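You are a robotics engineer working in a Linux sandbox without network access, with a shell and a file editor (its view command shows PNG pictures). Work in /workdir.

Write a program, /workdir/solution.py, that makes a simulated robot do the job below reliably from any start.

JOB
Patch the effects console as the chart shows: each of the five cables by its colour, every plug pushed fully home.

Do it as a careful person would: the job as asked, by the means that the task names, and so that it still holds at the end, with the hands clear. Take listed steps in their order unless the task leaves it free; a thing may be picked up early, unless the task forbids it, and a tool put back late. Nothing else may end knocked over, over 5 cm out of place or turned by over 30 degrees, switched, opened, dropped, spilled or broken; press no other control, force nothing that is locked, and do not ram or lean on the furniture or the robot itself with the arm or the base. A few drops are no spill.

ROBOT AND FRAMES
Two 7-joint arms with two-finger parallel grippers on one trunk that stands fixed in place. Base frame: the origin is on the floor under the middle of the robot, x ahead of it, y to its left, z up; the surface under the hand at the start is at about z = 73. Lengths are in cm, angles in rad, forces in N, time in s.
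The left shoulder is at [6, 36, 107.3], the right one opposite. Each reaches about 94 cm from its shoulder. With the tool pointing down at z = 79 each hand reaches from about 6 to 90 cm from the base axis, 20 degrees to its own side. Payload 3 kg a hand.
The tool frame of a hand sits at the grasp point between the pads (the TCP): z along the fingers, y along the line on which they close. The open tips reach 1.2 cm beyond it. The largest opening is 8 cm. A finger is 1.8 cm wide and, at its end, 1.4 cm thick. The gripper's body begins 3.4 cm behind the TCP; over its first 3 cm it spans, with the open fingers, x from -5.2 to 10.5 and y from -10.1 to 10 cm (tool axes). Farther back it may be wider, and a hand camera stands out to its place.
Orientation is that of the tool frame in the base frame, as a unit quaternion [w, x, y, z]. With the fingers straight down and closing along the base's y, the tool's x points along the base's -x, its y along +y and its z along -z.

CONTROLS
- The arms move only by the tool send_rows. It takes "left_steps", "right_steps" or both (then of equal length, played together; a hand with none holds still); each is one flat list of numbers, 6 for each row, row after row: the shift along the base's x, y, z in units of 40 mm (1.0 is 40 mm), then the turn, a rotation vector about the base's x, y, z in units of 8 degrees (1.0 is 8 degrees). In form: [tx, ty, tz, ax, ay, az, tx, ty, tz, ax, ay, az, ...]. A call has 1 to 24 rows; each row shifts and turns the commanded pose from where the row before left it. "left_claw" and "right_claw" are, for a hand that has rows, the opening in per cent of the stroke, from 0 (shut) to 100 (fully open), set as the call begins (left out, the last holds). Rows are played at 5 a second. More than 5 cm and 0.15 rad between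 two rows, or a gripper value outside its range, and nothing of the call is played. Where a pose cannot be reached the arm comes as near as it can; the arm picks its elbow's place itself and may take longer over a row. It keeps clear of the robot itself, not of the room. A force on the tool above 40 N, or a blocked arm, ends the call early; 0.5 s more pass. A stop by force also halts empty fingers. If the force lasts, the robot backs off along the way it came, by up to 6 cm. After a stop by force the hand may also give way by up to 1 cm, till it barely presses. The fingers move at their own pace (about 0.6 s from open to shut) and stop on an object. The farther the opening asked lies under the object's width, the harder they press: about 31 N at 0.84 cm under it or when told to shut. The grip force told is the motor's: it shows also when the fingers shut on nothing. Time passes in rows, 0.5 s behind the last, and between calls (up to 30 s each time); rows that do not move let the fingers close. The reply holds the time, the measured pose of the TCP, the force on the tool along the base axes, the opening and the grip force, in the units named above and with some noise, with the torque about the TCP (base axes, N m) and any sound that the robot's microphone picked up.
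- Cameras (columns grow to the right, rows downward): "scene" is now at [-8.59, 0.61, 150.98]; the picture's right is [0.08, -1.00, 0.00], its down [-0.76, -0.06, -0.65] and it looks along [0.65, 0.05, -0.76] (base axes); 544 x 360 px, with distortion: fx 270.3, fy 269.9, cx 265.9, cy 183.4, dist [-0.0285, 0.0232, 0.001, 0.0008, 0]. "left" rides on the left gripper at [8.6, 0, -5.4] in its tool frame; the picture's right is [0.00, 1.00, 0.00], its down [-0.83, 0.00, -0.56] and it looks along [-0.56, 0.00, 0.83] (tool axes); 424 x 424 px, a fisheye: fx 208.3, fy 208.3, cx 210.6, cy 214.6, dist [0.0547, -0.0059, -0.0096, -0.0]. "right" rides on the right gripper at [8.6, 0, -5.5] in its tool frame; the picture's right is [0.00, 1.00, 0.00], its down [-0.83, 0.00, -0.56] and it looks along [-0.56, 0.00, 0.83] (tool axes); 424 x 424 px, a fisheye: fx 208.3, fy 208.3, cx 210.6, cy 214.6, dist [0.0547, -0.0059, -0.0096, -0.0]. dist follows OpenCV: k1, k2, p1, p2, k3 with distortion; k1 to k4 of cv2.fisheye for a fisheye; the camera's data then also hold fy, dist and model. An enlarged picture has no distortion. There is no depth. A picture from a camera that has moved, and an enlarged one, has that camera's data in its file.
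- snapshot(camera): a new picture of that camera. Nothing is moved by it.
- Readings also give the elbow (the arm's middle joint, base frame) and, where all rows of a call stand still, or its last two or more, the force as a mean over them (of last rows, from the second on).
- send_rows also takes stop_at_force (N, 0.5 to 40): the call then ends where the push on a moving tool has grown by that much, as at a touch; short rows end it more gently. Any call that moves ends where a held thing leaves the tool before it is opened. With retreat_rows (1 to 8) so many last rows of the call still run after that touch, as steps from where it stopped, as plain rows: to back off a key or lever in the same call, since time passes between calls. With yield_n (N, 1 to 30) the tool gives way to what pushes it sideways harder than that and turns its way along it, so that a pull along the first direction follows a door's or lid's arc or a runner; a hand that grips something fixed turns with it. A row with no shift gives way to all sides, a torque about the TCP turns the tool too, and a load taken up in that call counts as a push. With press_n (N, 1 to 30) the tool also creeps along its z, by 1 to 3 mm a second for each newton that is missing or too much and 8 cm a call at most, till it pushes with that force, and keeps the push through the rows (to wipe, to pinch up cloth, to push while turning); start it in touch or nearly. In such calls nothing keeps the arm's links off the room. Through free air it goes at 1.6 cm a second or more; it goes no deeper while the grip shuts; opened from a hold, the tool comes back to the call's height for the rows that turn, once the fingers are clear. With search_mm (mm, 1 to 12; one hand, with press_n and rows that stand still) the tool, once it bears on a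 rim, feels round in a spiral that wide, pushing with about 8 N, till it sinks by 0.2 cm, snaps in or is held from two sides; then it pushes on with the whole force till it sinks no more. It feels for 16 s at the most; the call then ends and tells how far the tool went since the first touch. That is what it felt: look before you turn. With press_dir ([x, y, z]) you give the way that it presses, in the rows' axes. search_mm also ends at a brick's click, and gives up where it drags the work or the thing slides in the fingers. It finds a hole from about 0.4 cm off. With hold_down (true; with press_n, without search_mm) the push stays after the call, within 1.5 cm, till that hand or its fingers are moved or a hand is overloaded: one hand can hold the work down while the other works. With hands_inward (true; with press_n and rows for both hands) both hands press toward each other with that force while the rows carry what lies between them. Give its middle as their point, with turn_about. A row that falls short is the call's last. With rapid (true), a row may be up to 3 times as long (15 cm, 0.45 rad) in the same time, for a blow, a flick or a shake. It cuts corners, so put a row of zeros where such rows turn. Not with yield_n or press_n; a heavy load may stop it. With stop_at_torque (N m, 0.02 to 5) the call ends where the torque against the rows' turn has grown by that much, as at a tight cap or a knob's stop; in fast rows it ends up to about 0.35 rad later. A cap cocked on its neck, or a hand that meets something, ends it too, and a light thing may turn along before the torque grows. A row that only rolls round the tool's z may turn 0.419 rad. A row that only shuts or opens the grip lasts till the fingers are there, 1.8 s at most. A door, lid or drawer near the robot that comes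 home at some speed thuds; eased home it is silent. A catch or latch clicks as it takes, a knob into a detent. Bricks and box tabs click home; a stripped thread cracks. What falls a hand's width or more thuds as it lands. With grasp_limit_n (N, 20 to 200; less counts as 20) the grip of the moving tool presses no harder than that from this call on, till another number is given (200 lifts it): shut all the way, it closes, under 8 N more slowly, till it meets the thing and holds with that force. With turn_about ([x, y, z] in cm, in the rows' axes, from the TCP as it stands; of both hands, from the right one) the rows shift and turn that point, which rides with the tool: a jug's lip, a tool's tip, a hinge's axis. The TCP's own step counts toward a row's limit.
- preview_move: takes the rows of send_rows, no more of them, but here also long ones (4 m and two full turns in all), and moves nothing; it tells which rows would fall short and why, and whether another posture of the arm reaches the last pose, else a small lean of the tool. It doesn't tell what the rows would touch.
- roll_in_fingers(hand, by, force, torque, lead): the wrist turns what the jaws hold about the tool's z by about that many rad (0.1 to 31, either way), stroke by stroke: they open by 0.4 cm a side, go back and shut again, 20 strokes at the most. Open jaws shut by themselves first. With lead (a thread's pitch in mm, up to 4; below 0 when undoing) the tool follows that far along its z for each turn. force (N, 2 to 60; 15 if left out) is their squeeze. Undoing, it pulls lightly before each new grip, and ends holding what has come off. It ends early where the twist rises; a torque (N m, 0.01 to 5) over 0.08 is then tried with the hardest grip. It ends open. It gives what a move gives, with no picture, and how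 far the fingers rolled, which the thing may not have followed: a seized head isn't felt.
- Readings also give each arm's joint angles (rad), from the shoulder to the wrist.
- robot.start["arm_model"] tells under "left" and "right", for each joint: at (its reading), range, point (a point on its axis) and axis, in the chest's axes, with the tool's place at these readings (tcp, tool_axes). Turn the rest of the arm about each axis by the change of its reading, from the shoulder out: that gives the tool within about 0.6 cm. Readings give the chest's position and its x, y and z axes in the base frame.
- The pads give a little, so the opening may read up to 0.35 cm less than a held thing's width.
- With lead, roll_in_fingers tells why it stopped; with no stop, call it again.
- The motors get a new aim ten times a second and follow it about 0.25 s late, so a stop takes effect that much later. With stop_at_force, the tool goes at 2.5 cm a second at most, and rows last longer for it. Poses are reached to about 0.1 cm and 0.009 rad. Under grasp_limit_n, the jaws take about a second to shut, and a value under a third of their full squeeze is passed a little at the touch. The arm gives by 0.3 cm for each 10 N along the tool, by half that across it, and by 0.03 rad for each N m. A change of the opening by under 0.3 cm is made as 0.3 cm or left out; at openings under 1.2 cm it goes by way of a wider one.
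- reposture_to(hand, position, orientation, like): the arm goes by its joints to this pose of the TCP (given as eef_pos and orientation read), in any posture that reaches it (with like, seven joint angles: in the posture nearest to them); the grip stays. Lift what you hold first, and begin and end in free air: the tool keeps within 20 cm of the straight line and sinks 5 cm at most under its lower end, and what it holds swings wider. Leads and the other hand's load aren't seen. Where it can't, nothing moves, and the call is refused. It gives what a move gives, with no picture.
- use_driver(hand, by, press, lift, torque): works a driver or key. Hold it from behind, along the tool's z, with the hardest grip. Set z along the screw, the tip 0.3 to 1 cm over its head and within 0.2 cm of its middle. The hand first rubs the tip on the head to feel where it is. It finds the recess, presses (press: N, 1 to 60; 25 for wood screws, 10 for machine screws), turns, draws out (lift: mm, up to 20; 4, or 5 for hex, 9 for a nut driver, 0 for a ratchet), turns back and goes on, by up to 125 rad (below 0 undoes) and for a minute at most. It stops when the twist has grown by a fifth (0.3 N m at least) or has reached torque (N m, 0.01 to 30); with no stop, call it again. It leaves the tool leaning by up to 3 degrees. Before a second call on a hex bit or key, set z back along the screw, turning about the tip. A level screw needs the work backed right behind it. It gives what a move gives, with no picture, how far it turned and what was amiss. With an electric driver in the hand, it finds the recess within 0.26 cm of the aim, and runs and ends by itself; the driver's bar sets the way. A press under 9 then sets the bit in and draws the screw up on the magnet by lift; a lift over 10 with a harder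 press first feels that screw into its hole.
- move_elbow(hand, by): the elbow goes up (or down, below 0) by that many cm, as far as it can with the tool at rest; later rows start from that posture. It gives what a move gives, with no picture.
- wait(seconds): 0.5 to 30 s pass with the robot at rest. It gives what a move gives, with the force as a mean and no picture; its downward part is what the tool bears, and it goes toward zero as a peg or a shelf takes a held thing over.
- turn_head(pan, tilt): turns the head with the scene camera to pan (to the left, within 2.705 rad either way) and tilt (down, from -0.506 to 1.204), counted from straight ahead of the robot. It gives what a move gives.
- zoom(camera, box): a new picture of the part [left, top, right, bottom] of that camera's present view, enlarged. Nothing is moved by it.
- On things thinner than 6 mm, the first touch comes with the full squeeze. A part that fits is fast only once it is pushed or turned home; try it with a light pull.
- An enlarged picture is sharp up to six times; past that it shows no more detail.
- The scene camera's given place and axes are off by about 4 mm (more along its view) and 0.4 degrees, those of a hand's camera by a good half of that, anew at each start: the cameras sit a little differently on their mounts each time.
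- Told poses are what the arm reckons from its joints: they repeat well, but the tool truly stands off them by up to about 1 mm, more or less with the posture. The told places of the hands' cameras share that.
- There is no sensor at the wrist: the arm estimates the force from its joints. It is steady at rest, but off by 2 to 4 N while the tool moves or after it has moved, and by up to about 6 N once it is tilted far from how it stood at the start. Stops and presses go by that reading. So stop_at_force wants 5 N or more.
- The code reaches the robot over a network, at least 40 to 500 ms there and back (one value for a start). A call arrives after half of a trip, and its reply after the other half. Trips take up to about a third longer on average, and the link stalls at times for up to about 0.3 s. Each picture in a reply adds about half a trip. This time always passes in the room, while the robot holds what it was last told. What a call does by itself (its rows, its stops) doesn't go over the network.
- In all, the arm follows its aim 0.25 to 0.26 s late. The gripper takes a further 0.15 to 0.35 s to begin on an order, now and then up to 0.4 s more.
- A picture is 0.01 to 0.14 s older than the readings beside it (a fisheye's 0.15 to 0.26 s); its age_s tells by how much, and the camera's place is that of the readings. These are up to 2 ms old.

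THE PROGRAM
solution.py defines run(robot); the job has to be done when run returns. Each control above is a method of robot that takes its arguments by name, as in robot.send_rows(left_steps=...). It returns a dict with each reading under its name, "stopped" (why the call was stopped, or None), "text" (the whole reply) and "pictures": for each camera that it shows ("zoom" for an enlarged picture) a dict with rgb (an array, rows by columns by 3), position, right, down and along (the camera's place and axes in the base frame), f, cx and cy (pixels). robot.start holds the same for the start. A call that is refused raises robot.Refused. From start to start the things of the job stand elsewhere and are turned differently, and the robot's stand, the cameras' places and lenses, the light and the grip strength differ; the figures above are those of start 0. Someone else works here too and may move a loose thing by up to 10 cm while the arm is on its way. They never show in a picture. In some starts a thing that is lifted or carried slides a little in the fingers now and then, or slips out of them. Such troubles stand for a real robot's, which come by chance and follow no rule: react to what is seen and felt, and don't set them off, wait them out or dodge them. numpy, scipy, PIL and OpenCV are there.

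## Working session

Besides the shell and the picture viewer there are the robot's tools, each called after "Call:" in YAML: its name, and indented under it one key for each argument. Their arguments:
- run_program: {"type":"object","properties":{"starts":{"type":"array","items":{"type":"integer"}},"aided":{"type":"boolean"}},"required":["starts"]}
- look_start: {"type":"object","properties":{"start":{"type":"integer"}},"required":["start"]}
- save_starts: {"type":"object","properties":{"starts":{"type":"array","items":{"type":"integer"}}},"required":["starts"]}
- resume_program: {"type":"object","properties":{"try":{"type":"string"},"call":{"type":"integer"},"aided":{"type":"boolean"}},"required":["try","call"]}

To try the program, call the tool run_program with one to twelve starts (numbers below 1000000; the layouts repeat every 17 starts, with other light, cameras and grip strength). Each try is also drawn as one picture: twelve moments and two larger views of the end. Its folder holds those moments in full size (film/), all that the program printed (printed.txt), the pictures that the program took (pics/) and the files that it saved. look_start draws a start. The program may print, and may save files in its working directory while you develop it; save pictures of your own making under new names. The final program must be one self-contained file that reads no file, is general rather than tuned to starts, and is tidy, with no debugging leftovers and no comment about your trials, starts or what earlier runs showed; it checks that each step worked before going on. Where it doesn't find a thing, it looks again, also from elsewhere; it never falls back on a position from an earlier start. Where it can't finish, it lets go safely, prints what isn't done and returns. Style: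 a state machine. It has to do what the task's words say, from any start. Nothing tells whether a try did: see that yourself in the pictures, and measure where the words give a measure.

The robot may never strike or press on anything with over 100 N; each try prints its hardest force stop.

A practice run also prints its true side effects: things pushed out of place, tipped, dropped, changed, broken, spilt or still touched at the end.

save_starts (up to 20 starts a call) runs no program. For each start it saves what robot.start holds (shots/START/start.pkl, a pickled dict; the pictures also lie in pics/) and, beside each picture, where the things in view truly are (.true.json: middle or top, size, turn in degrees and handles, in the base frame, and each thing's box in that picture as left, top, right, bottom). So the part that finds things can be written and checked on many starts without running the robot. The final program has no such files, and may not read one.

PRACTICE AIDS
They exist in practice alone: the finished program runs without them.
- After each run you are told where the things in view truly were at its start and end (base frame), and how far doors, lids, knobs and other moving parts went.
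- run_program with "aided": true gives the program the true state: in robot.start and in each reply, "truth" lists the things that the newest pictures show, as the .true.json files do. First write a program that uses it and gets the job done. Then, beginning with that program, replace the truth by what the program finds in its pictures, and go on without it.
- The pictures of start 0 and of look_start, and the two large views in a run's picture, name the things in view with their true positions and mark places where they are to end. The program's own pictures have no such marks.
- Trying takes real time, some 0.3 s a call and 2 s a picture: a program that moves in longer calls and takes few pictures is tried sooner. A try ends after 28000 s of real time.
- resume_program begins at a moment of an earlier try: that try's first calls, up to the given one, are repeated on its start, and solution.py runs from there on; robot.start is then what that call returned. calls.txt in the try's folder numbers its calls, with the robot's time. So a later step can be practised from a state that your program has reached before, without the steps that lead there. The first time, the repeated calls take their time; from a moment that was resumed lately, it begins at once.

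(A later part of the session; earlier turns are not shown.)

```bash
cd /workdir; cat src/b_console.py; cat dev/t7.py
```

```text
# ------------------------------------------------------------------ seeing console and chart

def opponent_colours(rgb):
    red, green, blue = np.moveaxis(rgb, -1, 0)
    return np.stack([(red + green + blue) / 6, red - green, (red + green) / 2 - blue],
                    -1).astype(np.float32)


def best_match(rgb, template):
    scores = cv2.matchTemplate(opponent_colours(rgb), opponent_colours(template),
                               cv2.TM_CCOEFF_NORMED)
    row, column = np.unravel_index(scores.argmax(), scores.shape)
    return scores[row, column], row, column


def find_console(camera):
    """The console's rough pose, from the row of module colours on its face and top."""
    step = 0.5
    ahead, right = np.meshgrid(span(45, 105, step), span(-70, 70, step), indexing="ij")
    template = np.tile(np.repeat(MODULE_RGB, 16, 0), (32, 1, 1))
    template[:12] *= 0.7
    best_score, best = 0.6, None
    for heading in span(-40, 40, 2) * DEGREE:
        frame = Console(SOCKET_Z * UP, heading)
        points = frame.point(right, -ahead, CONSOLE_TOP - 0.4)
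        score, row, column = best_match(camera.sample(points), template)
        if score > best_score:
            best_score = score
            best = frame.moved(right[row, column] + 23.75, -ahead[row, column] - 5.75, 0)
    return best


class SocketMap:
    """How much each place on the console's face looks like a hexagon ring round a dark hole."""
    STEP = 0.07

    def __init__(self, camera, console, half_height):
        self.console = console
        self.us, self.zs = span(-29, 29, self.STEP), span(-half_height, half_height, self.STEP)
        u, z = np.meshgrid(self.us, self.zs)
        points = console.point(u, 0, console.origin[2] + z)
        face = np.sqrt(camera.sample(points))
        x, y = np.meshgrid(*[span(-1.19, 1.19, self.STEP)] * 2)
        hexagon = np.maximum(np.abs(x), np.abs(x) / 2 + np.abs(y) * np.sqrt(0.75))
        inside = np.hypot(x, y) < 1.2
        parts = [inside, blur((hexagon > 0.62) & (hexagon < 0.83), 0.9) * inside,
                 blur(np.hypot(x, y) < 0.35, 0.9)]
        basis = np.linalg.qr(np.stack([p.ravel() for p in parts], 1).astype(float))[0]
        mean, ring, hole = [cv2.filter2D(face, -1, b.reshape(x.shape).astype(np.float32))
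                            for b in basis.T]
        spread = cv2.filter2D(face ** 2, -1, inside.astype(np.float32)) - mean ** 2
        self.score = (ring ** 2 + hole ** 2).sum(-1) / (spread.sum(-1) + 0.05 * inside.sum())
        self.score *= camera.margin(points) > 3

    def pixels(self, points):
        u, _ = self.console.local(points)
        z = points[..., 2] - self.console.origin[2]
        return (u - self.us[0]) / self.STEP, (z - self.zs[0]) / self.STEP

    def peak(self, index, radius):
        """The best place within the radius of a socket's expected place, and its score."""
        columns, rows = np.meshgrid(np.arange(len(self.us)), np.arange(len(self.zs)))
        column, row = self.pixels(self.console.socket(index))
        near = np.hypot(columns - column, rows - row) * self.STEP < radius
        row, column = np.unravel_index((self.score * near).argmax(), near.shape)
        best = self.score[row, column]
        around = np.hypot(columns - column, rows - row) < 3.5
        weight = np.maximum(self.score[around] - 0.75 * best, 0) + 1e-9
        u = np.average(self.us[columns[around]], weights=weight)
        z = np.average(self.zs[rows[around]], weights=weight)
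        return self.console.point(u, 0, self.console.origin[2] + z), best


def modules_agree(camera, console):
    """How well the colours between each pair of sockets match the row of modules."""
    u, z = np.meshgrid(span(-23, 23, 2), span(-1, 1, 0.5))
    points = console.point(u, 0, console.origin[2] + z)
    seen = (camera.margin(points) > 0).all(0)
    if seen.sum() < 6:
        return 0.0
    colours = opponent_colours(np.median(camera.sample(points), 0))[seen]
    model = opponent_colours(np.repeat(MODULE_RGB, 4, 0))[seen]
    colours, model = colours - colours.mean(0), model - model.mean(0)
    return np.sum(colours * model) / (np.linalg.norm(colours) * np.linalg.norm(model) + 1e-6)


def fit_console(camera, guess, search, height_leeway=0.01):
    """The console's exact pose from its sockets, within `search` of the guess, or None."""
    rough = SocketMap(camera, guess, search + 2.5)
    u, d, turn = combinations(span(-search, search, 0.2), span(-search, search, 0.2),
                              span(-2, 2, 0.2) * search * DEGREE)
    sockets = lay_out(guess.point(u, d), guess.heading + turn, patch([0], -SOCKET_U))
    places = rough.pixels(camera.cast(sockets, guess.origin, guess.inward))
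    scores = look_up(blur(cv2.dilate(rough.score ** 2, np.ones((3, 3))), 1.5), *places,
                     cv2.BORDER_CONSTANT).sum(1)
    best = scores.argmax()
    start = guess.moved(u[best], d[best], turn[best])
    start = max((start.moved(shift, 0, 0) for shift in (0, -4, 4, -8, 8)),
                key=lambda console: modules_agree(camera, console))
    if modules_agree(camera, start) < 0.6:
        return None

    fine = SocketMap(camera, start, 2.0)
    peaks = [fine.peak(index, 0.5) for index in range(len(SOCKET_U))]
    found = [index for index, (_, score) in enumerate(peaks) if score > 0.3]
    if len(found) < 3:
        return None
    sights = np.array([peaks[index][0] for index in found])
    trust = np.array([peaks[index][1] for index in found])[:, None] / 0.03

    def misses(change):
        console = start.moved(*change)
        return camera.cast(sights, console.origin, console.inward) - console.socket(found)

    def residuals(change):
        height = start.origin[2] + change[3] - SOCKET_Z
        return np.r_[(misses(change) * trust).ravel(), change[2] / DEGREE, height / height_leeway]

    change = optimize.least_squares(residuals, np.zeros(4), loss="cauchy",
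                                    x_scale=[1, 1, 0.05, 1]).x
    agreeing = np.linalg.norm(misses(change), axis=1) < 0.2
    return start.moved(*change) if agreeing.sum() >= 3 else None


def read_chart(camera, console):
    """For each colour the two sockets that its arc joins in the chart's drawing, or None."""
    step = 0.1
    u, z = np.meshgrid(span(-42, 42, step), span(CONSOLE_TOP + 8, CONSOLE_TOP + 50, step)[::-1])
    wall = camera.sample(console.point(u, WALL_D, z))
    small = cv2.resize(wall, None, fx=0.25, fy=0.25, interpolation=cv2.INTER_AREA)
    matches = []
    for module in range(12, 24):
        strip = np.tile(np.repeat(MODULE_RGB, module, 0), (module, 1, 1))
        framed = np.pad(strip, ((0, 4), (2, 2), (0, 0)), constant_values=215)
        matches.append((*best_match(small, framed), module))
    score, row, column, module = max(matches)
    if score < 0.6:
        return None
    size = 4 * module
    centres = np.stack([4 * (column + 2) + (np.arange(12) + 0.5) * size / 2,
                        np.full(12, 4 * row + 0.78 * size)], 1)

    value = wall.max(-1)
    dot = 0.075 * size
    dots = blur(value, 1.6 * dot) - blur(value, 0.6 * dot)
    dots = dots / (blur(value, 1.6 * dot) + 20) * ramp(blur(value, 0.5 * dot), 130, 70)
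    shifts = np.stack(combinations(span(-0.2, 0.2, 0.02), span(-0.25, 0.25, 0.02),
                                   span(-0.3, 0.3, 0.03), span(-0.3, 0.3, 0.03)), 1) * size
    rows = centres + shifts[:, None, :2] + shifts[:, None, 2:] * np.linspace(-1, 1, 12)[:, None]
    centres = rows[look_up(dots, rows[..., 0], rows[..., 1]).sum(1).argmax()]

    x, y = np.meshgrid(span(-0.2, 0.2, 0.01) * size, span(0.29, 0.37, 0.02) * size)
    below = look_up(wall, centres[:, :1] + x.ravel(), centres[:, 1:] + y.ravel())
    below = np.clip(below / np.median(below.reshape(-1, 3), 0), 0, 1.5).astype(np.float32)
    hue, saturation, brightness = np.moveaxis(cv2.cvtColor(below, cv2.COLOR_RGB2HSV), -1, 0)
    shares = {colour: np.mean((np.abs(wrap((hue - own) * DEGREE)) < 15 * DEGREE
                               + 15 * DEGREE * (own > 60)) & (saturation > 0.45), 1)
              for colour, own in CHART_HUES.items()}
    coloured = np.max(list(shares.values()), 0) > 0.06
    shares["white"] = np.mean(brightness < 0.85, 1) * ~coloured
    chart = {}
    for colour, share in shares.items():
        order = np.argsort(-share)
        if share[order[1]] < 0.05 or share[order[2]] > 0.5 * share[order[1]]:
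            return None
        chart[colour] = tuple(sorted(int(index) for index in order[:2]))
    return chart if len(set(sum(chart.values(), ()))) == 2 * len(chart) else None


import pickle,glob,time
exec(open('src/a_base.py').read()+open('src/b_console.py').read())
rng=np.random.default_rng(0)
for run in sorted(glob.glob('runs/007*')):
    L=pickle.load(open(run+'/log.pkl','rb'))
    m=[e for e in L if e['tag']=='move'][0]; true=Console(m['face'],m['cy'])
    def err(c):
        if c is None: return 'None'
        u,d=true.local(c.origin); return f"({u:.2f},{d:.2f},{c.origin[2]-77:.2f},{(c.heading-true.heading)/DEGREE:.1f})"
    t=time.time(); c=find_console(Camera(L[0]['pic'])); t1=time.time()
    f=fit_console(Camera(L[2]['pic']),c,2.4); t2=time.time()
    ch=read_chart(Camera(L[1]['pic']),f); t3=time.time()
    print(run[5:],err(c),err(f),ch,np.round([t1-t,t2-t1,t3-t2],1))
    o=[]
    for k in (3,6,31,33):
        g=true.moved(*rng.uniform(-1,1,2),rng.uniform(-1,1)*DEGREE)
        o.append(L[k]['cam'][0]+err(fit_console(Camera(L[k]['pic']),g,1.6,.25)))
    print('    ',*o)
```

```bash
cd /workdir; cat solution.py; cat dev/mont.py dev/show.py
```

```text
import numpy as np, time, json
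from scipy.spatial.transform import Rotation as Rot
def quatR(q): return Rot.from_quat([q[1],q[2],q[3],q[0]]).as_matrix()
def toolR(yaw,tilt):
    return Rot.from_euler('z',yaw).as_matrix()@Rot.from_euler('y',-tilt).as_matrix()@np.diag([-1.,1,-1])
UP=np.array([0,0,1.])
class B:
    def __init__(s,robot):
        s.r=robot; s.st=robot.start; s.k=0; s.log=[]
        s.cmd={h:s.pose(h) for h in('left','right')}
    def pose(s,h): return np.array(s.st[h+'_eef_pos']),quatR(s.st[h+'_orientation'])
    def send(s,h,rows,claw=None,**kw):
        a={h+'_steps':[float(x) for r in rows for x in r]}
        if claw is not None: a[h+'_claw']=claw
        s.st=s.r.send_rows(**a,**kw)
        if s.st['stopped']: s.cmd[h]=s.pose(h)
        if s.st['stopped']: print('  ',h,s.st['time_s'],s.st[h+'_eef_pos'],s.st[h+'_contact_force'],s.st[h+'_width'],s.st['stopped'][:70],s.st.get('heard'))
        return s.st
    def go(s,h,way,claw=None,**kw):
        p0,R0=s.cmd[h]; rows=[]
        for p,R,step in way:
            d=np.array(p)-p0; w=Rot.from_matrix(R@R0.T).as_rotvec()
            n=int(max(1,np.ceil(np.linalg.norm(d)/step),np.ceil(np.linalg.norm(w)/.14)))
            rows+=[list(d/n/4)+list(w/n/np.radians(8))]*n
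            p0,R0=np.array(p,float),R
        s.cmd[h]=(p0,R0)
        while rows:
            r=s.send(h,rows[:24],claw,**kw); rows=rows[24:]
            if r['stopped']: break
        return r
    def pic(s,tag,cam,box=None):
        r=s.r.zoom(camera=cam,box=box) if box else s.r.snapshot(camera=cam)
        p=list(r['pictures'].values())[0]
        s.log.append(dict(tag=tag,cam=cam,pic=p,truth=r.get('truth'),st={k:v for k,v in s.st.items() if k not in('pictures','truth')}))
        return r
def proj(p,X):
    X=np.asarray(X,float)-p['position']; z=X@p['along']
    return np.array([p['cx']+p['f']*(X@p['right'])/z,p['cy']+p['f']*(X@p['down'])/z])
def run(robot):
    import pickle
    b=B(robot)
    try: job(b,robot)
    finally: pickle.dump(b.log,open('log.pkl','wb'))


def fproj(p,X):
    X=np.asarray(X,float)-p['position']
    x,y,z=X@p['right'],X@p['down'],X@p['along']
    r=np.hypot(x,y)+1e-12; th=np.arctan2(r,z); k=p['dist']; t2=th*th
    s=th*(1+t2*(k[0]+t2*(k[1]+t2*(k[2]+t2*k[3]))))/r
    return np.array([p['cx']+p['f']*x*s,p['cy']+p['fy']*y*s])
def job(b,robot):
    th=np.radians(6)
    park={'left':np.array([42,46,108.]),'right':np.array([42,-46,108.])}
    for h in park: b.go(h,[(park[h],toolR(0,0),4.5)])
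    r=b.pic('wide','scene'); T=r['truth']
    con=[t for t in list(robot.start['truth'])+list(T) if 'console' in t['name']][0]
    cy=np.radians(con['yaw']+90); n=np.array([np.cos(cy),np.sin(cy),0]); u=np.array([np.sin(cy),-np.cos(cy),0])
    face=np.array(con['centre'])*[1,1,0]+[0,0,77.0]-5*n
    sock=lambda i: face+u*(4*i-22)
    U=lambda t:(np.array(t['centre'])-face)@u
    h,o='right','left'
    hp=robot.start['pictures'][h]; p0,R0=np.array(robot.start[h+'_eef_pos']),quatR(robot.start[h+'_orientation'])
    c=fproj(hp,p0+R0@[-1.5,0,.9]); w=hp['f']*.25
    box=[int(c[0]-w),int(c[1]-w*1.3),int(c[0]+w),int(c[1]+w*.7)]
    pl=sorted([t for t in T if t['name']=='purple patch plug'],key=U)[-1]
    yaw=np.radians(pl['yaw']+90); a=np.array([np.cos(yaw),np.sin(yaw),0])
    G=1.0
    g=np.array(pl['centre'])-G*a; g[2]=74.47
    R=toolR(yaw,th); R2=toolR(cy,th)
    b.go(h,[(g+UP*14,R,4.5),(g+UP*3,R,2),(g,R,1)],claw=34)
    b.send(h,[[0]*6],0)
    off=b.pose(h)[0][2]-73.7
    b.pic('grip',h,box)
    print('grip',off,b.st[h+'_width'],b.st[h+'_finger_force'])
    pre=lambda i:sock(i)+UP*off-n*(4.1+G+.7)
    b.go(h,[(g+UP*6,R,1.5),(pre(9)+UP*3.5,R2,2),(pre(9),R2,1)])
    hold=face+u*-11+n*3; hold[2]=81.6
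    Rh=toolR(cy,np.radians(15))
    b.go(o,[(hold+UP*12-n*5,Rh,4.5),(hold,Rh,2)],claw=0)
    r=b.send(o,[[0]*6]*8,press_n=25,hold_down=True,press_dir=[0,0,-1])
    print('hold',np.round(b.pose(o)[0]-hold,2),r[o+'_contact_force'],r['text'][-150:] if r['stopped'] else '')
    ax=np.array([n,u,UP])
    def state(home):
        r=b.st; f=np.array(r.get(h+'_mean force') or r[h+'_contact_force'])
        e=ax@(b.pose(h)[0]-home); f=ax@f
        return e,f,f"[{e[0]:.2f},{e[1]:.2f},{e[2]:.2f}|{-f[0]:.0f},{f[1]:.0f},{f[2]:.0f}]"+('*'+str(r['heard'])[:6] if r.get('heard') else '')
    def rel(d,k=2,**kw):
        b.cmd[h]=(b.cmd[h][0]+d,R2)
        return b.send(h,[list(np.array(d)/4)+[0,0,0]]+[[0]*6]*k,**kw)
    for i,var,bias in((9,'C',(0,0)),(9,'A',(0,0)),(9,'B',(0,0)),(9,'D',(0,0)),(10,'C',(.12,-.1)),(10,'A',(.12,-.1)),(10,'B',(.12,-.1)),(10,'D',(.12,-.1))):
        home=sock(i)+UP*off-n*(1.6+G); bb=u*bias[0]+UP*bias[1]
        b.go(h,[(pre(i)+bb,R2,1)])
        b.pic('pre',h,box)
        out=[]
        if var=='C':
            b.go(h,[(home+bb-n*2.1,R2,.3)])
            for k in range(24):
                e,f,t=state(home)
                adv=.3 if -f[0]<8 and e[0]<-1.2 else .12
                if -f[0]>30: adv=0
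                rel(n*adv+np.clip(u*f[1]+UP*f[2],-6,6)*.01)
                e,f,t=state(home); out.append(t)
                if b.st.get('heard') or b.st['stopped'] or e[0]>.25: break
        elif var=='D':
            b.go(h,[(home+bb-n*2.6,R2,.3)])
            for adv in (1.2,.6,.4,.4,.4):
                pts=[n*adv*k/12+(u*np.sin(k*np.pi/3)+UP*np.cos(k*np.pi/3))*.15*(0<k<12) for k in range(13)]
                b.cmd[h]=(b.cmd[h][0]+pts[-1],R2)
                b.send(h,[list((q-p)/4)+[0,0,0] for p,q in zip(pts,pts[1:])]+[[0]*6]*2)
                out.append(state(home)[2])
                if b.st['stopped']: break
        else:
            b.go(h,[(home+bb-n*2.6,R2,.3)])
            for F in (10,14,18,22,26,30):
                t0=b.st['time_s']
                kw=dict(search_mm=3) if var=='A' else dict(yield_n=1)
                r=b.send(h,[[0]*6]*(5 if var=='A' else 8),press_n=F,press_dir=[float(x) for x in n],**kw)
                e,f,t=state(home); out.append(f"{F}:{r['time_s']-t0:.0f}s"+t)
                if r.get('heard') or e[0]>-.1: break
        print(i,var,' '.join(out))
        r=b.pic('in',h,box)
        tr=[np.round(ax@(np.array(t['centre'])-sock(i)),1) for t in r['truth'] if t['name']=='purple patch plug' and t['centre'][2]>76]
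        b.send(h,[[0]*6]*2); out=[state(home)[2]]
        for k in range(14):
            e,f,t=state(home)
            if e[0]<-2.9: break
            rel(-n*(.25 if e[0]>-.6 else 1.0),1); out.append(f"{state(home)[0][0]:.1f}:{state(home)[1][0]:.0f}"+('*' if b.st.get('heard') else ''))
        print('    truth',tr,'out',' '.join(out),'hold',b.st[o+'_contact_force'],np.round(ax@(b.pose(o)[0]-hold),2))
        b.cmd[h]=(b.pose(h)[0],b.pose(h)[1])
    b.send(o,[[0,0,.5,0,0,0]]*3)
    r=b.pic('wide','scene'); print([(t['centre'],t['yaw']) for t in list(r['truth'])+[con] if 'console' in t['name']])
import sys, numpy as np, cv2
# usage: mont.py out cols scale files...
out,cols,sc=sys.argv[1],int(sys.argv[2]),float(sys.argv[3])
ims=[]
for f in sys.argv[4:]:
    i=cv2.imread(f); i=cv2.resize(i,None,fx=sc,fy=sc,interpolation=cv2.INTER_CUBIC if sc>1 else cv2.INTER_AREA)
    cv2.putText(i,f.split('/')[-1][:-4],(3,14),0,0.5,(0,255,255),1); ims.append(i)
H=max(i.shape[0] for i in ims); W=max(i.shape[1] for i in ims)
rows=-(-len(ims)//cols)
o=np.zeros((rows*H,cols*W,3),np.uint8)
for k,i in enumerate(ims): o[k//cols*H:k//cols*H+i.shape[0],k%cols*W:k%cols*W+i.shape[1]]=i
cv2.imwrite(out,o)
import sys,pickle,numpy as np,cv2
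# show.py run tag cols scale [from to]
L=pickle.load(open(f'runs/{sys.argv[1]}/log.pkl','rb'))
tags=sys.argv[2].split(','); cols=int(sys.argv[3]); sc=float(sys.argv[4])
ims=[]
for k,e in enumerate(L):
    if e['tag'] in tags:
        i=cv2.resize(e['pic']['rgb'][...,::-1],None,fx=sc,fy=sc,interpolation=cv2.INTER_CUBIC if sc>1 else cv2.INTER_AREA)
        cv2.putText(i,f"{k} {e['tag']}",(3,14),0,0.5,(0,255,255),1); ims.append(i)
if len(sys.argv)>5: ims=ims[int(sys.argv[5]):int(sys.argv[6])]
H=max(i.shape[0] for i in ims); W=max(i.shape[1] for i in ims)
o=np.zeros((-(-len(ims)//cols)*H,cols*W,3),np.uint8)
for k,i in enumerate(ims): o[k//cols*H:k//cols*H+i.shape[0],k%cols*W:k%cols*W+i.shape[1]]=i
cv2.imwrite('dev/a.png',o)
```

```bash
cd /workdir; python dev/mont.py dev/a.png 3 1.0 shots/{0,1,2,3,4,5,6,7,8}/pics/*scene.png; ls shots/0 shots/0/pics; cat shots/0/pics/*scene.true.json | head -c 2500; cat dev/exp7.py | tail -90
```

```text
shots/0:
pics
start.pkl

shots/0/pics:
000_left.json
000_left.png
000_left.true.json
000_right.json
000_right.png
000_right.true.json
000_scene.json
000_scene.png
000_scene.true.json
{"time_s": 0.0, "things": [{"name": "red patch cable", "centre": [42.0, 11.3, 73.3], "corners": [[35.4, 10.3, 73.2], [38.0, 6.0, 73.2], [50.6, 12.9, 73.7], [47.6, 18.1, 73.7]], "top_z": 73.7, "box": [228, 196, 262, 236]}, {"name": "red patch plug", "centre": [51.1, 20.2, 73.7], "size": [1.4, 1.4, 8.2], "yaw": -59.0, "tilt": 90, "foot_top_z": [73.0, 74.4], "box": [220, 186, 230, 203]}, {"name": "red patch plug", "centre": [54.2, 15.0, 73.7], "size": [1.4, 1.4, 8.2], "yaw": -59.0, "tilt": 90, "foot_top_z": [73.0, 74.4], "box": [235, 181, 245, 197]}, {"name": "white patch cable", "centre": [39.7, 29.8, 73.3], "corners": [[33.4, 31.9, 73.2], [33.7, 26.9, 73.2], [48.1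, 27.2, 73.7], [47.8, 33.2, 73.7]], "top_z": 73.7, "box": [175, 198, 204, 238]}, {"name": "white patch plug", "centre": [51.9, 33.4, 73.7], "size": [1.4, 1.4, 8.2], "yaw": -87.0, "tilt": 90, "foot_top_z": [73.0, 74.4], "box": [185, 181, 192, 199]}, {"name": "white patch plug", "centre": [52.2, 27.4, 73.7], "size": [1.4, 1.4, 8.2], "yaw": -87.0, "tilt": 90, "foot_top_z": [73.0, 74.4], "box": [202, 182, 208, 199]}, {"name": "green patch cable", "centre": [43.2, -15.1, 73.5], "corners": [[36.5, -17.2, 73.3], [40.1, -20.7, 73.3], [52.2, -12.4, 73.9], [47.7, -8.3, 73.7]], "top_z": 73.9, "box": [303, 197, 342, 238]}, {"name": "green patch plug", "centre": [51.1, -6.0, 73.7], "size": [1.4, 1.4, 8.2], "yaw": -56.0, "tilt": 90, "foot_top_z": [73.0, 74.4], "box": [291, 191, 304, 208]}, {"name": "green patch plug", "centre": [55.7, -10.3, 73.7], "size": [1.4, 1.4, 8.2], "yaw": -59.0, "tilt": 88, "foot_top_z": [72.9, 74.6], "box": [303, 182, 316, 198]}, {"name": "purple patch cable", "centre": [47.3, 0.8, 73.3], "corners": [[40.6, 0.6, 73.2], [42.6, -4.0, 73.2], [56.0, 1.4, 73.7], [53.6, 6.9, 73.7]], "top_z": 73.7, "box": [261, 186, 293, 224]}, {"name": "purple patch plug", "centre": [57.4, 8.5, 73.7], "size": [1.4, 1.4, 8.2], "yaw": -66.0, "tilt": 90, "foot_top_z": [73.0, 74.4], "box": [254, 175, 263, 191]}, {"name": "purple patch plug", "centre": [59.8, 3.0, 73.7], "size": [1.4, 1.4, 8.2], "yaw": -66.0, "tilt": 90, "foot_top_z": [73.0, 74.4], "box": [269, 171, 278, 188]}, {"name": "orange patch cable", "centre": [43.8, -18.0, 73.5], "corners": [[37.1, -17.8, 73.7], [50.0, -23.9, 73.7], [52.9, -18.2, 73.7], [39.3, -13.2, 73.4]], "top_z": 73.8, "box": [317, 196, 349, 236]}, {"name": "orange patch plug", "centre": [56.7, -19.8, 73.7], "size": [1.4, 1.4, 8.2], "yaw": -113.0, "tilt": 90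, "foot_top_z": [73.0, 74.4    return np.array([p['cx']+p['f']*(X@p['right'])/z,p['cy']+p['f']*(X@p['down'])/z])
def run(robot):
    import pickle
    b=B(robot)
    try: job(b,robot)
    finally: pickle.dump(b.log,open('log.pkl','wb'))

def job(b,robot):
    th=np.radians(6)
    park={'left':np.array([42,46,108.]),'right':np.array([42,-46,108.])}
    for h in park: b.go(h,[(park[h],toolR(0,0),4.5)])
    r=b.pic('start','scene'); sp=r['pictures']['scene']
    con=[t for t in robot.start['truth'] if 'console' in t['name']][0]
    cy=np.radians(con['yaw']+90); n=np.array([np.cos(cy),np.sin(cy),0]); u=np.array([np.sin(cy),-np.cos(cy),0])
    face=np.array(con['centre'])*[1,1,0]+[0,0,77.0]-5*n
    sock=lambda i: face+u*(4*i-22)
    U=lambda t:(np.array(t['centre'])-face)@u
    D=lambda t:-(np.array(t['centre'])-face)@n
    def box(uu):
        c=proj(sp,face-n*12-3*UP+u*uu); w=sp['f']*0.3
        return [int(c[0]-w),int(c[1]-w*.66),int(c[0]+w),int(c[1]+w*.66)]
    c=proj(sp,face+n*8+20*UP); w=sp['f']*0.3
    b.pic('chart','scene',[int(c[0]-w),max(0,int(c[1]-w*.66)),int(c[0]+w),int(c[1]+w*.66)])
    b.pic('console','scene',box(0))
    for h,sg in(('left',-1),('right',1)):
        p=face+u*sg*10-n*12+UP*7
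        b.go(h,[(p+UP*8,toolR(cy,th),4.5),(p,toolR(cy,th),3)],claw=100)
        b.pic('conz',h,[100,150,324,374])
        b.go(h,[(p+UP*2-n*12,toolR(cy,0),3)])
        b.pic('finger',h,[90,160,334,404])
        b.go(h,[(p+UP*2-n*12,toolR(cy,0),3)],claw=34)
        b.pic('finger2',h,[150,220,274,344])
        b.go(h,[(park[h],toolR(0,0),4.5)])
    steps=[('orange',0,'park',32),('green',0,'park',19.5),('purple',0,'in',6),('purple',0,'in',9),('green',0,'in',5),('green',0,'in',8),('orange',0,'in',7),('orange',0,'in',10),('white',-1,'park',-28),('red',0,'in',0),('red',0,'in',3),('white',-1,'in',4),('white',0,'in',1)]
    def look():
        T=[t for t in b.pic('wide','scene')['truth'] if 'plug' in t['name']]
        b.pic('surveyL','scene',box(-22)); b.pic('surveyR','scene',box(22))
        return T
    T=look()
    for col,j,what,arg in steps:
        P=sorted([t for t in T if t['name']==col+' patch plug' and t['centre'][2]<76.5],key=U)
        if not P: print('lost'); continue
        pl=P[j]
        if what=='park' and U(pl)*np.sign(arg)>abs(arg)-1: continue
        yaw=np.radians(pl['yaw']+90); a=np.array([np.cos(yaw),np.sin(yaw),0])
        g=np.array(pl['centre'])-1.6*a; g[2]=74.45
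        tgt=sock(arg) if what=='in' else face+u*arg-n*(np.clip(D(pl),10,17)+1.6)
        h='left' if g[1]+tgt[1]>0 else 'right'
        R=toolR(yaw,th); R2=toolR(cy,th)
        hv=g+a*8+UP*10.5
        b.go(h,[(hv+UP*4,R,4.5),(hv,R,3)],claw=34)
        b.pic('hover',h)
        b.go(h,[(g+UP*8,R,3),(g+UP*3,R,2),(g,R,1)])
        r=b.send(h,[[0]*6],0)
        b.pic('grip',h,[160,230,260,330])
        off=b.pose(h)[0][2]-pl['centre'][2]
        info=f"{col} {what} {arg} {h} off {off:.2f} w {r[h+'_width']} f {r[h+'_finger_force']}"
        if what=='park':
            tgt[2]=74.5
            b.go(h,[(g+UP*3,R,1.5),(tgt+UP*3,R2,1.5),(tgt,R2,1)])
            b.pic('pre',h,[160,230,260,330])
        else:
            s=sock(arg)+UP*off
            pre=s-n*(5.7+.7)
            b.go(h,[(g+UP*6,R,1.5),(pre+UP*3.5,R2,2),(pre,R2,1)])
            b.pic('pre',h,[160,230,260,330]); b.pic('prew',h)
            home=s-n*3.2
            if arg in(6,1):
                b.go(h,[(home-n*2.2,R2,.3)])
                prof=[]
                for x in list(np.arange(-2.0,-.9,.25))+list(np.arange(-.85,1.3 if arg==1 else .5,.1)):
                    p0=b.cmd[h][0]; d=home+n*x-p0; b.cmd[h]=(home+n*x,R2)
                    r=b.send(h,[list(d/4)+[0,0,0],[0]*6,[0]*6])
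                    prof.append(f"{(b.pose(h)[0]-home)@n:.2f}:{-np.array(r[h+'_contact_force'])@n:.0f}"+('*' if r.get('heard') else ''))
                    if r['stopped']: break
                info+='\n   '+' '.join(prof)
            else:
                r=b.go(h,[(home-n*1.0,R2,.3),(home+n*.4,R2,.12)],stop_at_force=28)
                info+=f" at {(b.pose(h)[0]-home)@n:.2f} F {r[h+'_contact_force']} {r.get('heard')}"
            b.pic('in',h,[160,230,260,330])
            b.go(h,[(b.cmd[h][0]-n*.3,R2,1)])
        b.send(h,[[0]*6],30)
        p=b.pose(h)[0]
        b.go(h,[(p+UP*4,R2,1.5)])
        b.pic('after',h)
        b.go(h,[(p+UP*12-n*3,R2,4),(park[h],toolR(0,0),4.5)])
        b.log.append(dict(tag='move',col=col,pl=pl,what=what,tgt=tgt,cy=cy,face=face,pic=None))
        f=lambda T:' '.join(f"({U(t):.1f},{D(t):.1f},{t['centre'][2]},{t['yaw']+90-np.degrees(cy):.0f})" for t in sorted(T,key=U) if col in t['name'])
        T0=T; T=look()
        print(info); print('     ',f(T0),'->',f(T))
```

View /workdir/dev/a.png

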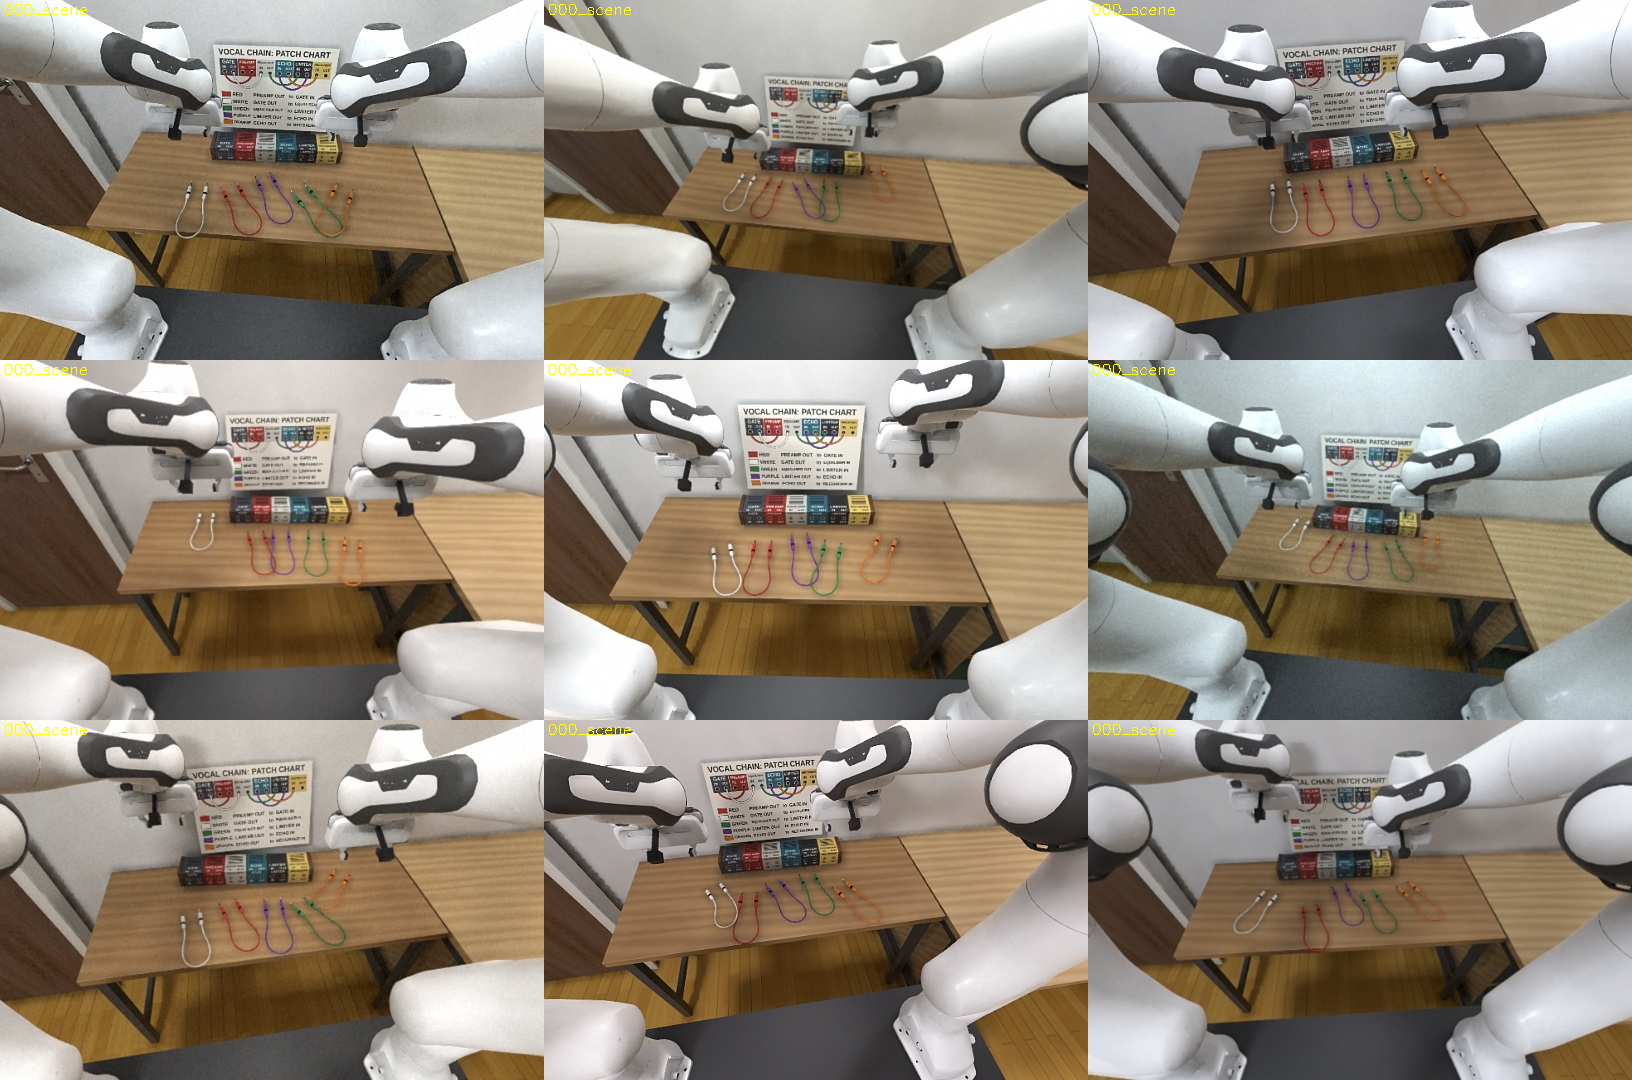

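```bash
cd /workdir; python dev/show.py 007_start0 surveyL,surveyR 4 0.8 0 28
```

```text
(no output)
```

View /workdir/dev/a.png

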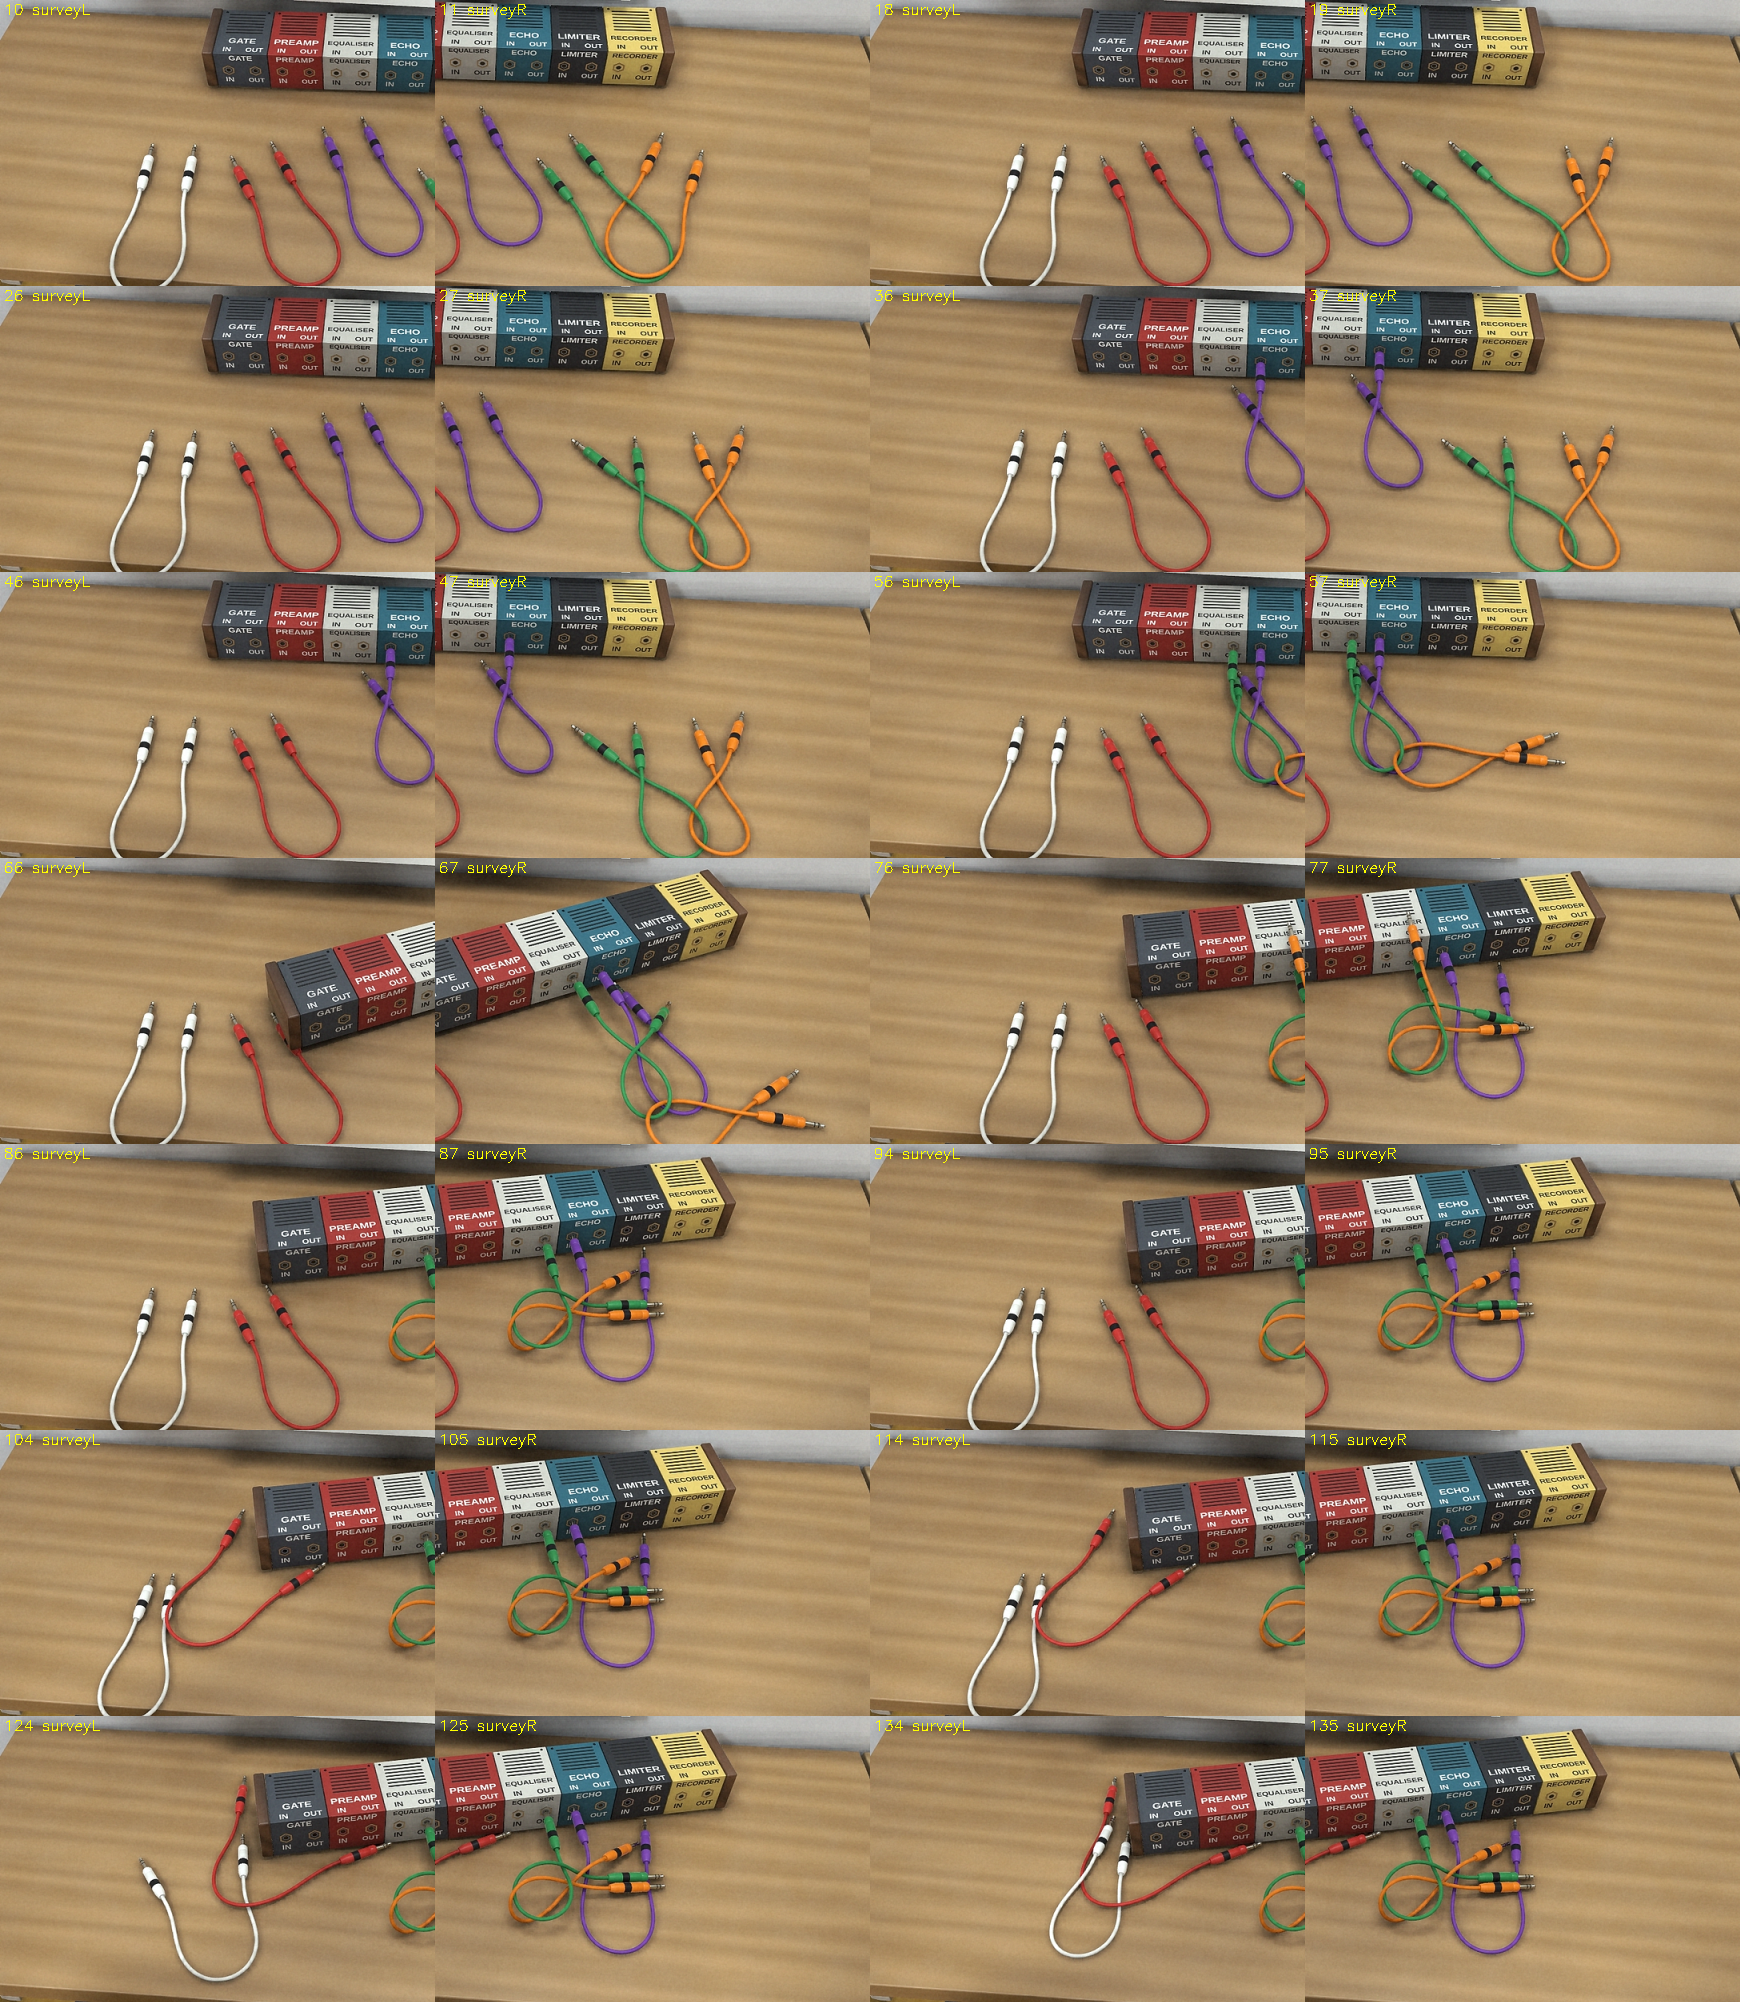

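```bash
cd /workdir; cat dev/t6.py | head -40; python dev/show.py 007_start13 hover,pre,prew,after 6 0.7 0 24
```

```text
import sys; sys.path.insert(0,'dev')
from geo import *
import pickle,glob
out=[]
for run in ['007_start0','007_start2','007_start9']:
    L=pickle.load(open(f'runs/{run}/log.pkl','rb'))
    m=[e for e in L if e['tag']=='move'][0]; cy=m['cy'];face=m['face']
    n=np.array([np.cos(cy),np.sin(cy),0]); u=np.array([np.sin(cy),-np.cos(cy),0])
    for k in [2,3,6,31]:
        e=L[k]
        out.append(rect(e['pic'],face,u,[0,0,-1],(-27,27),(-3.6,4.2),.032)[::2][:,:]); 
        out[-1]=cv2.resize(rect(e['pic'],face,u,[0,0,-1],(-27,27),(-2,2),.032),None,fx=1,fy=1)
cv2.imwrite('dev/a.png',np.vstack(out)[...,::-1])
```

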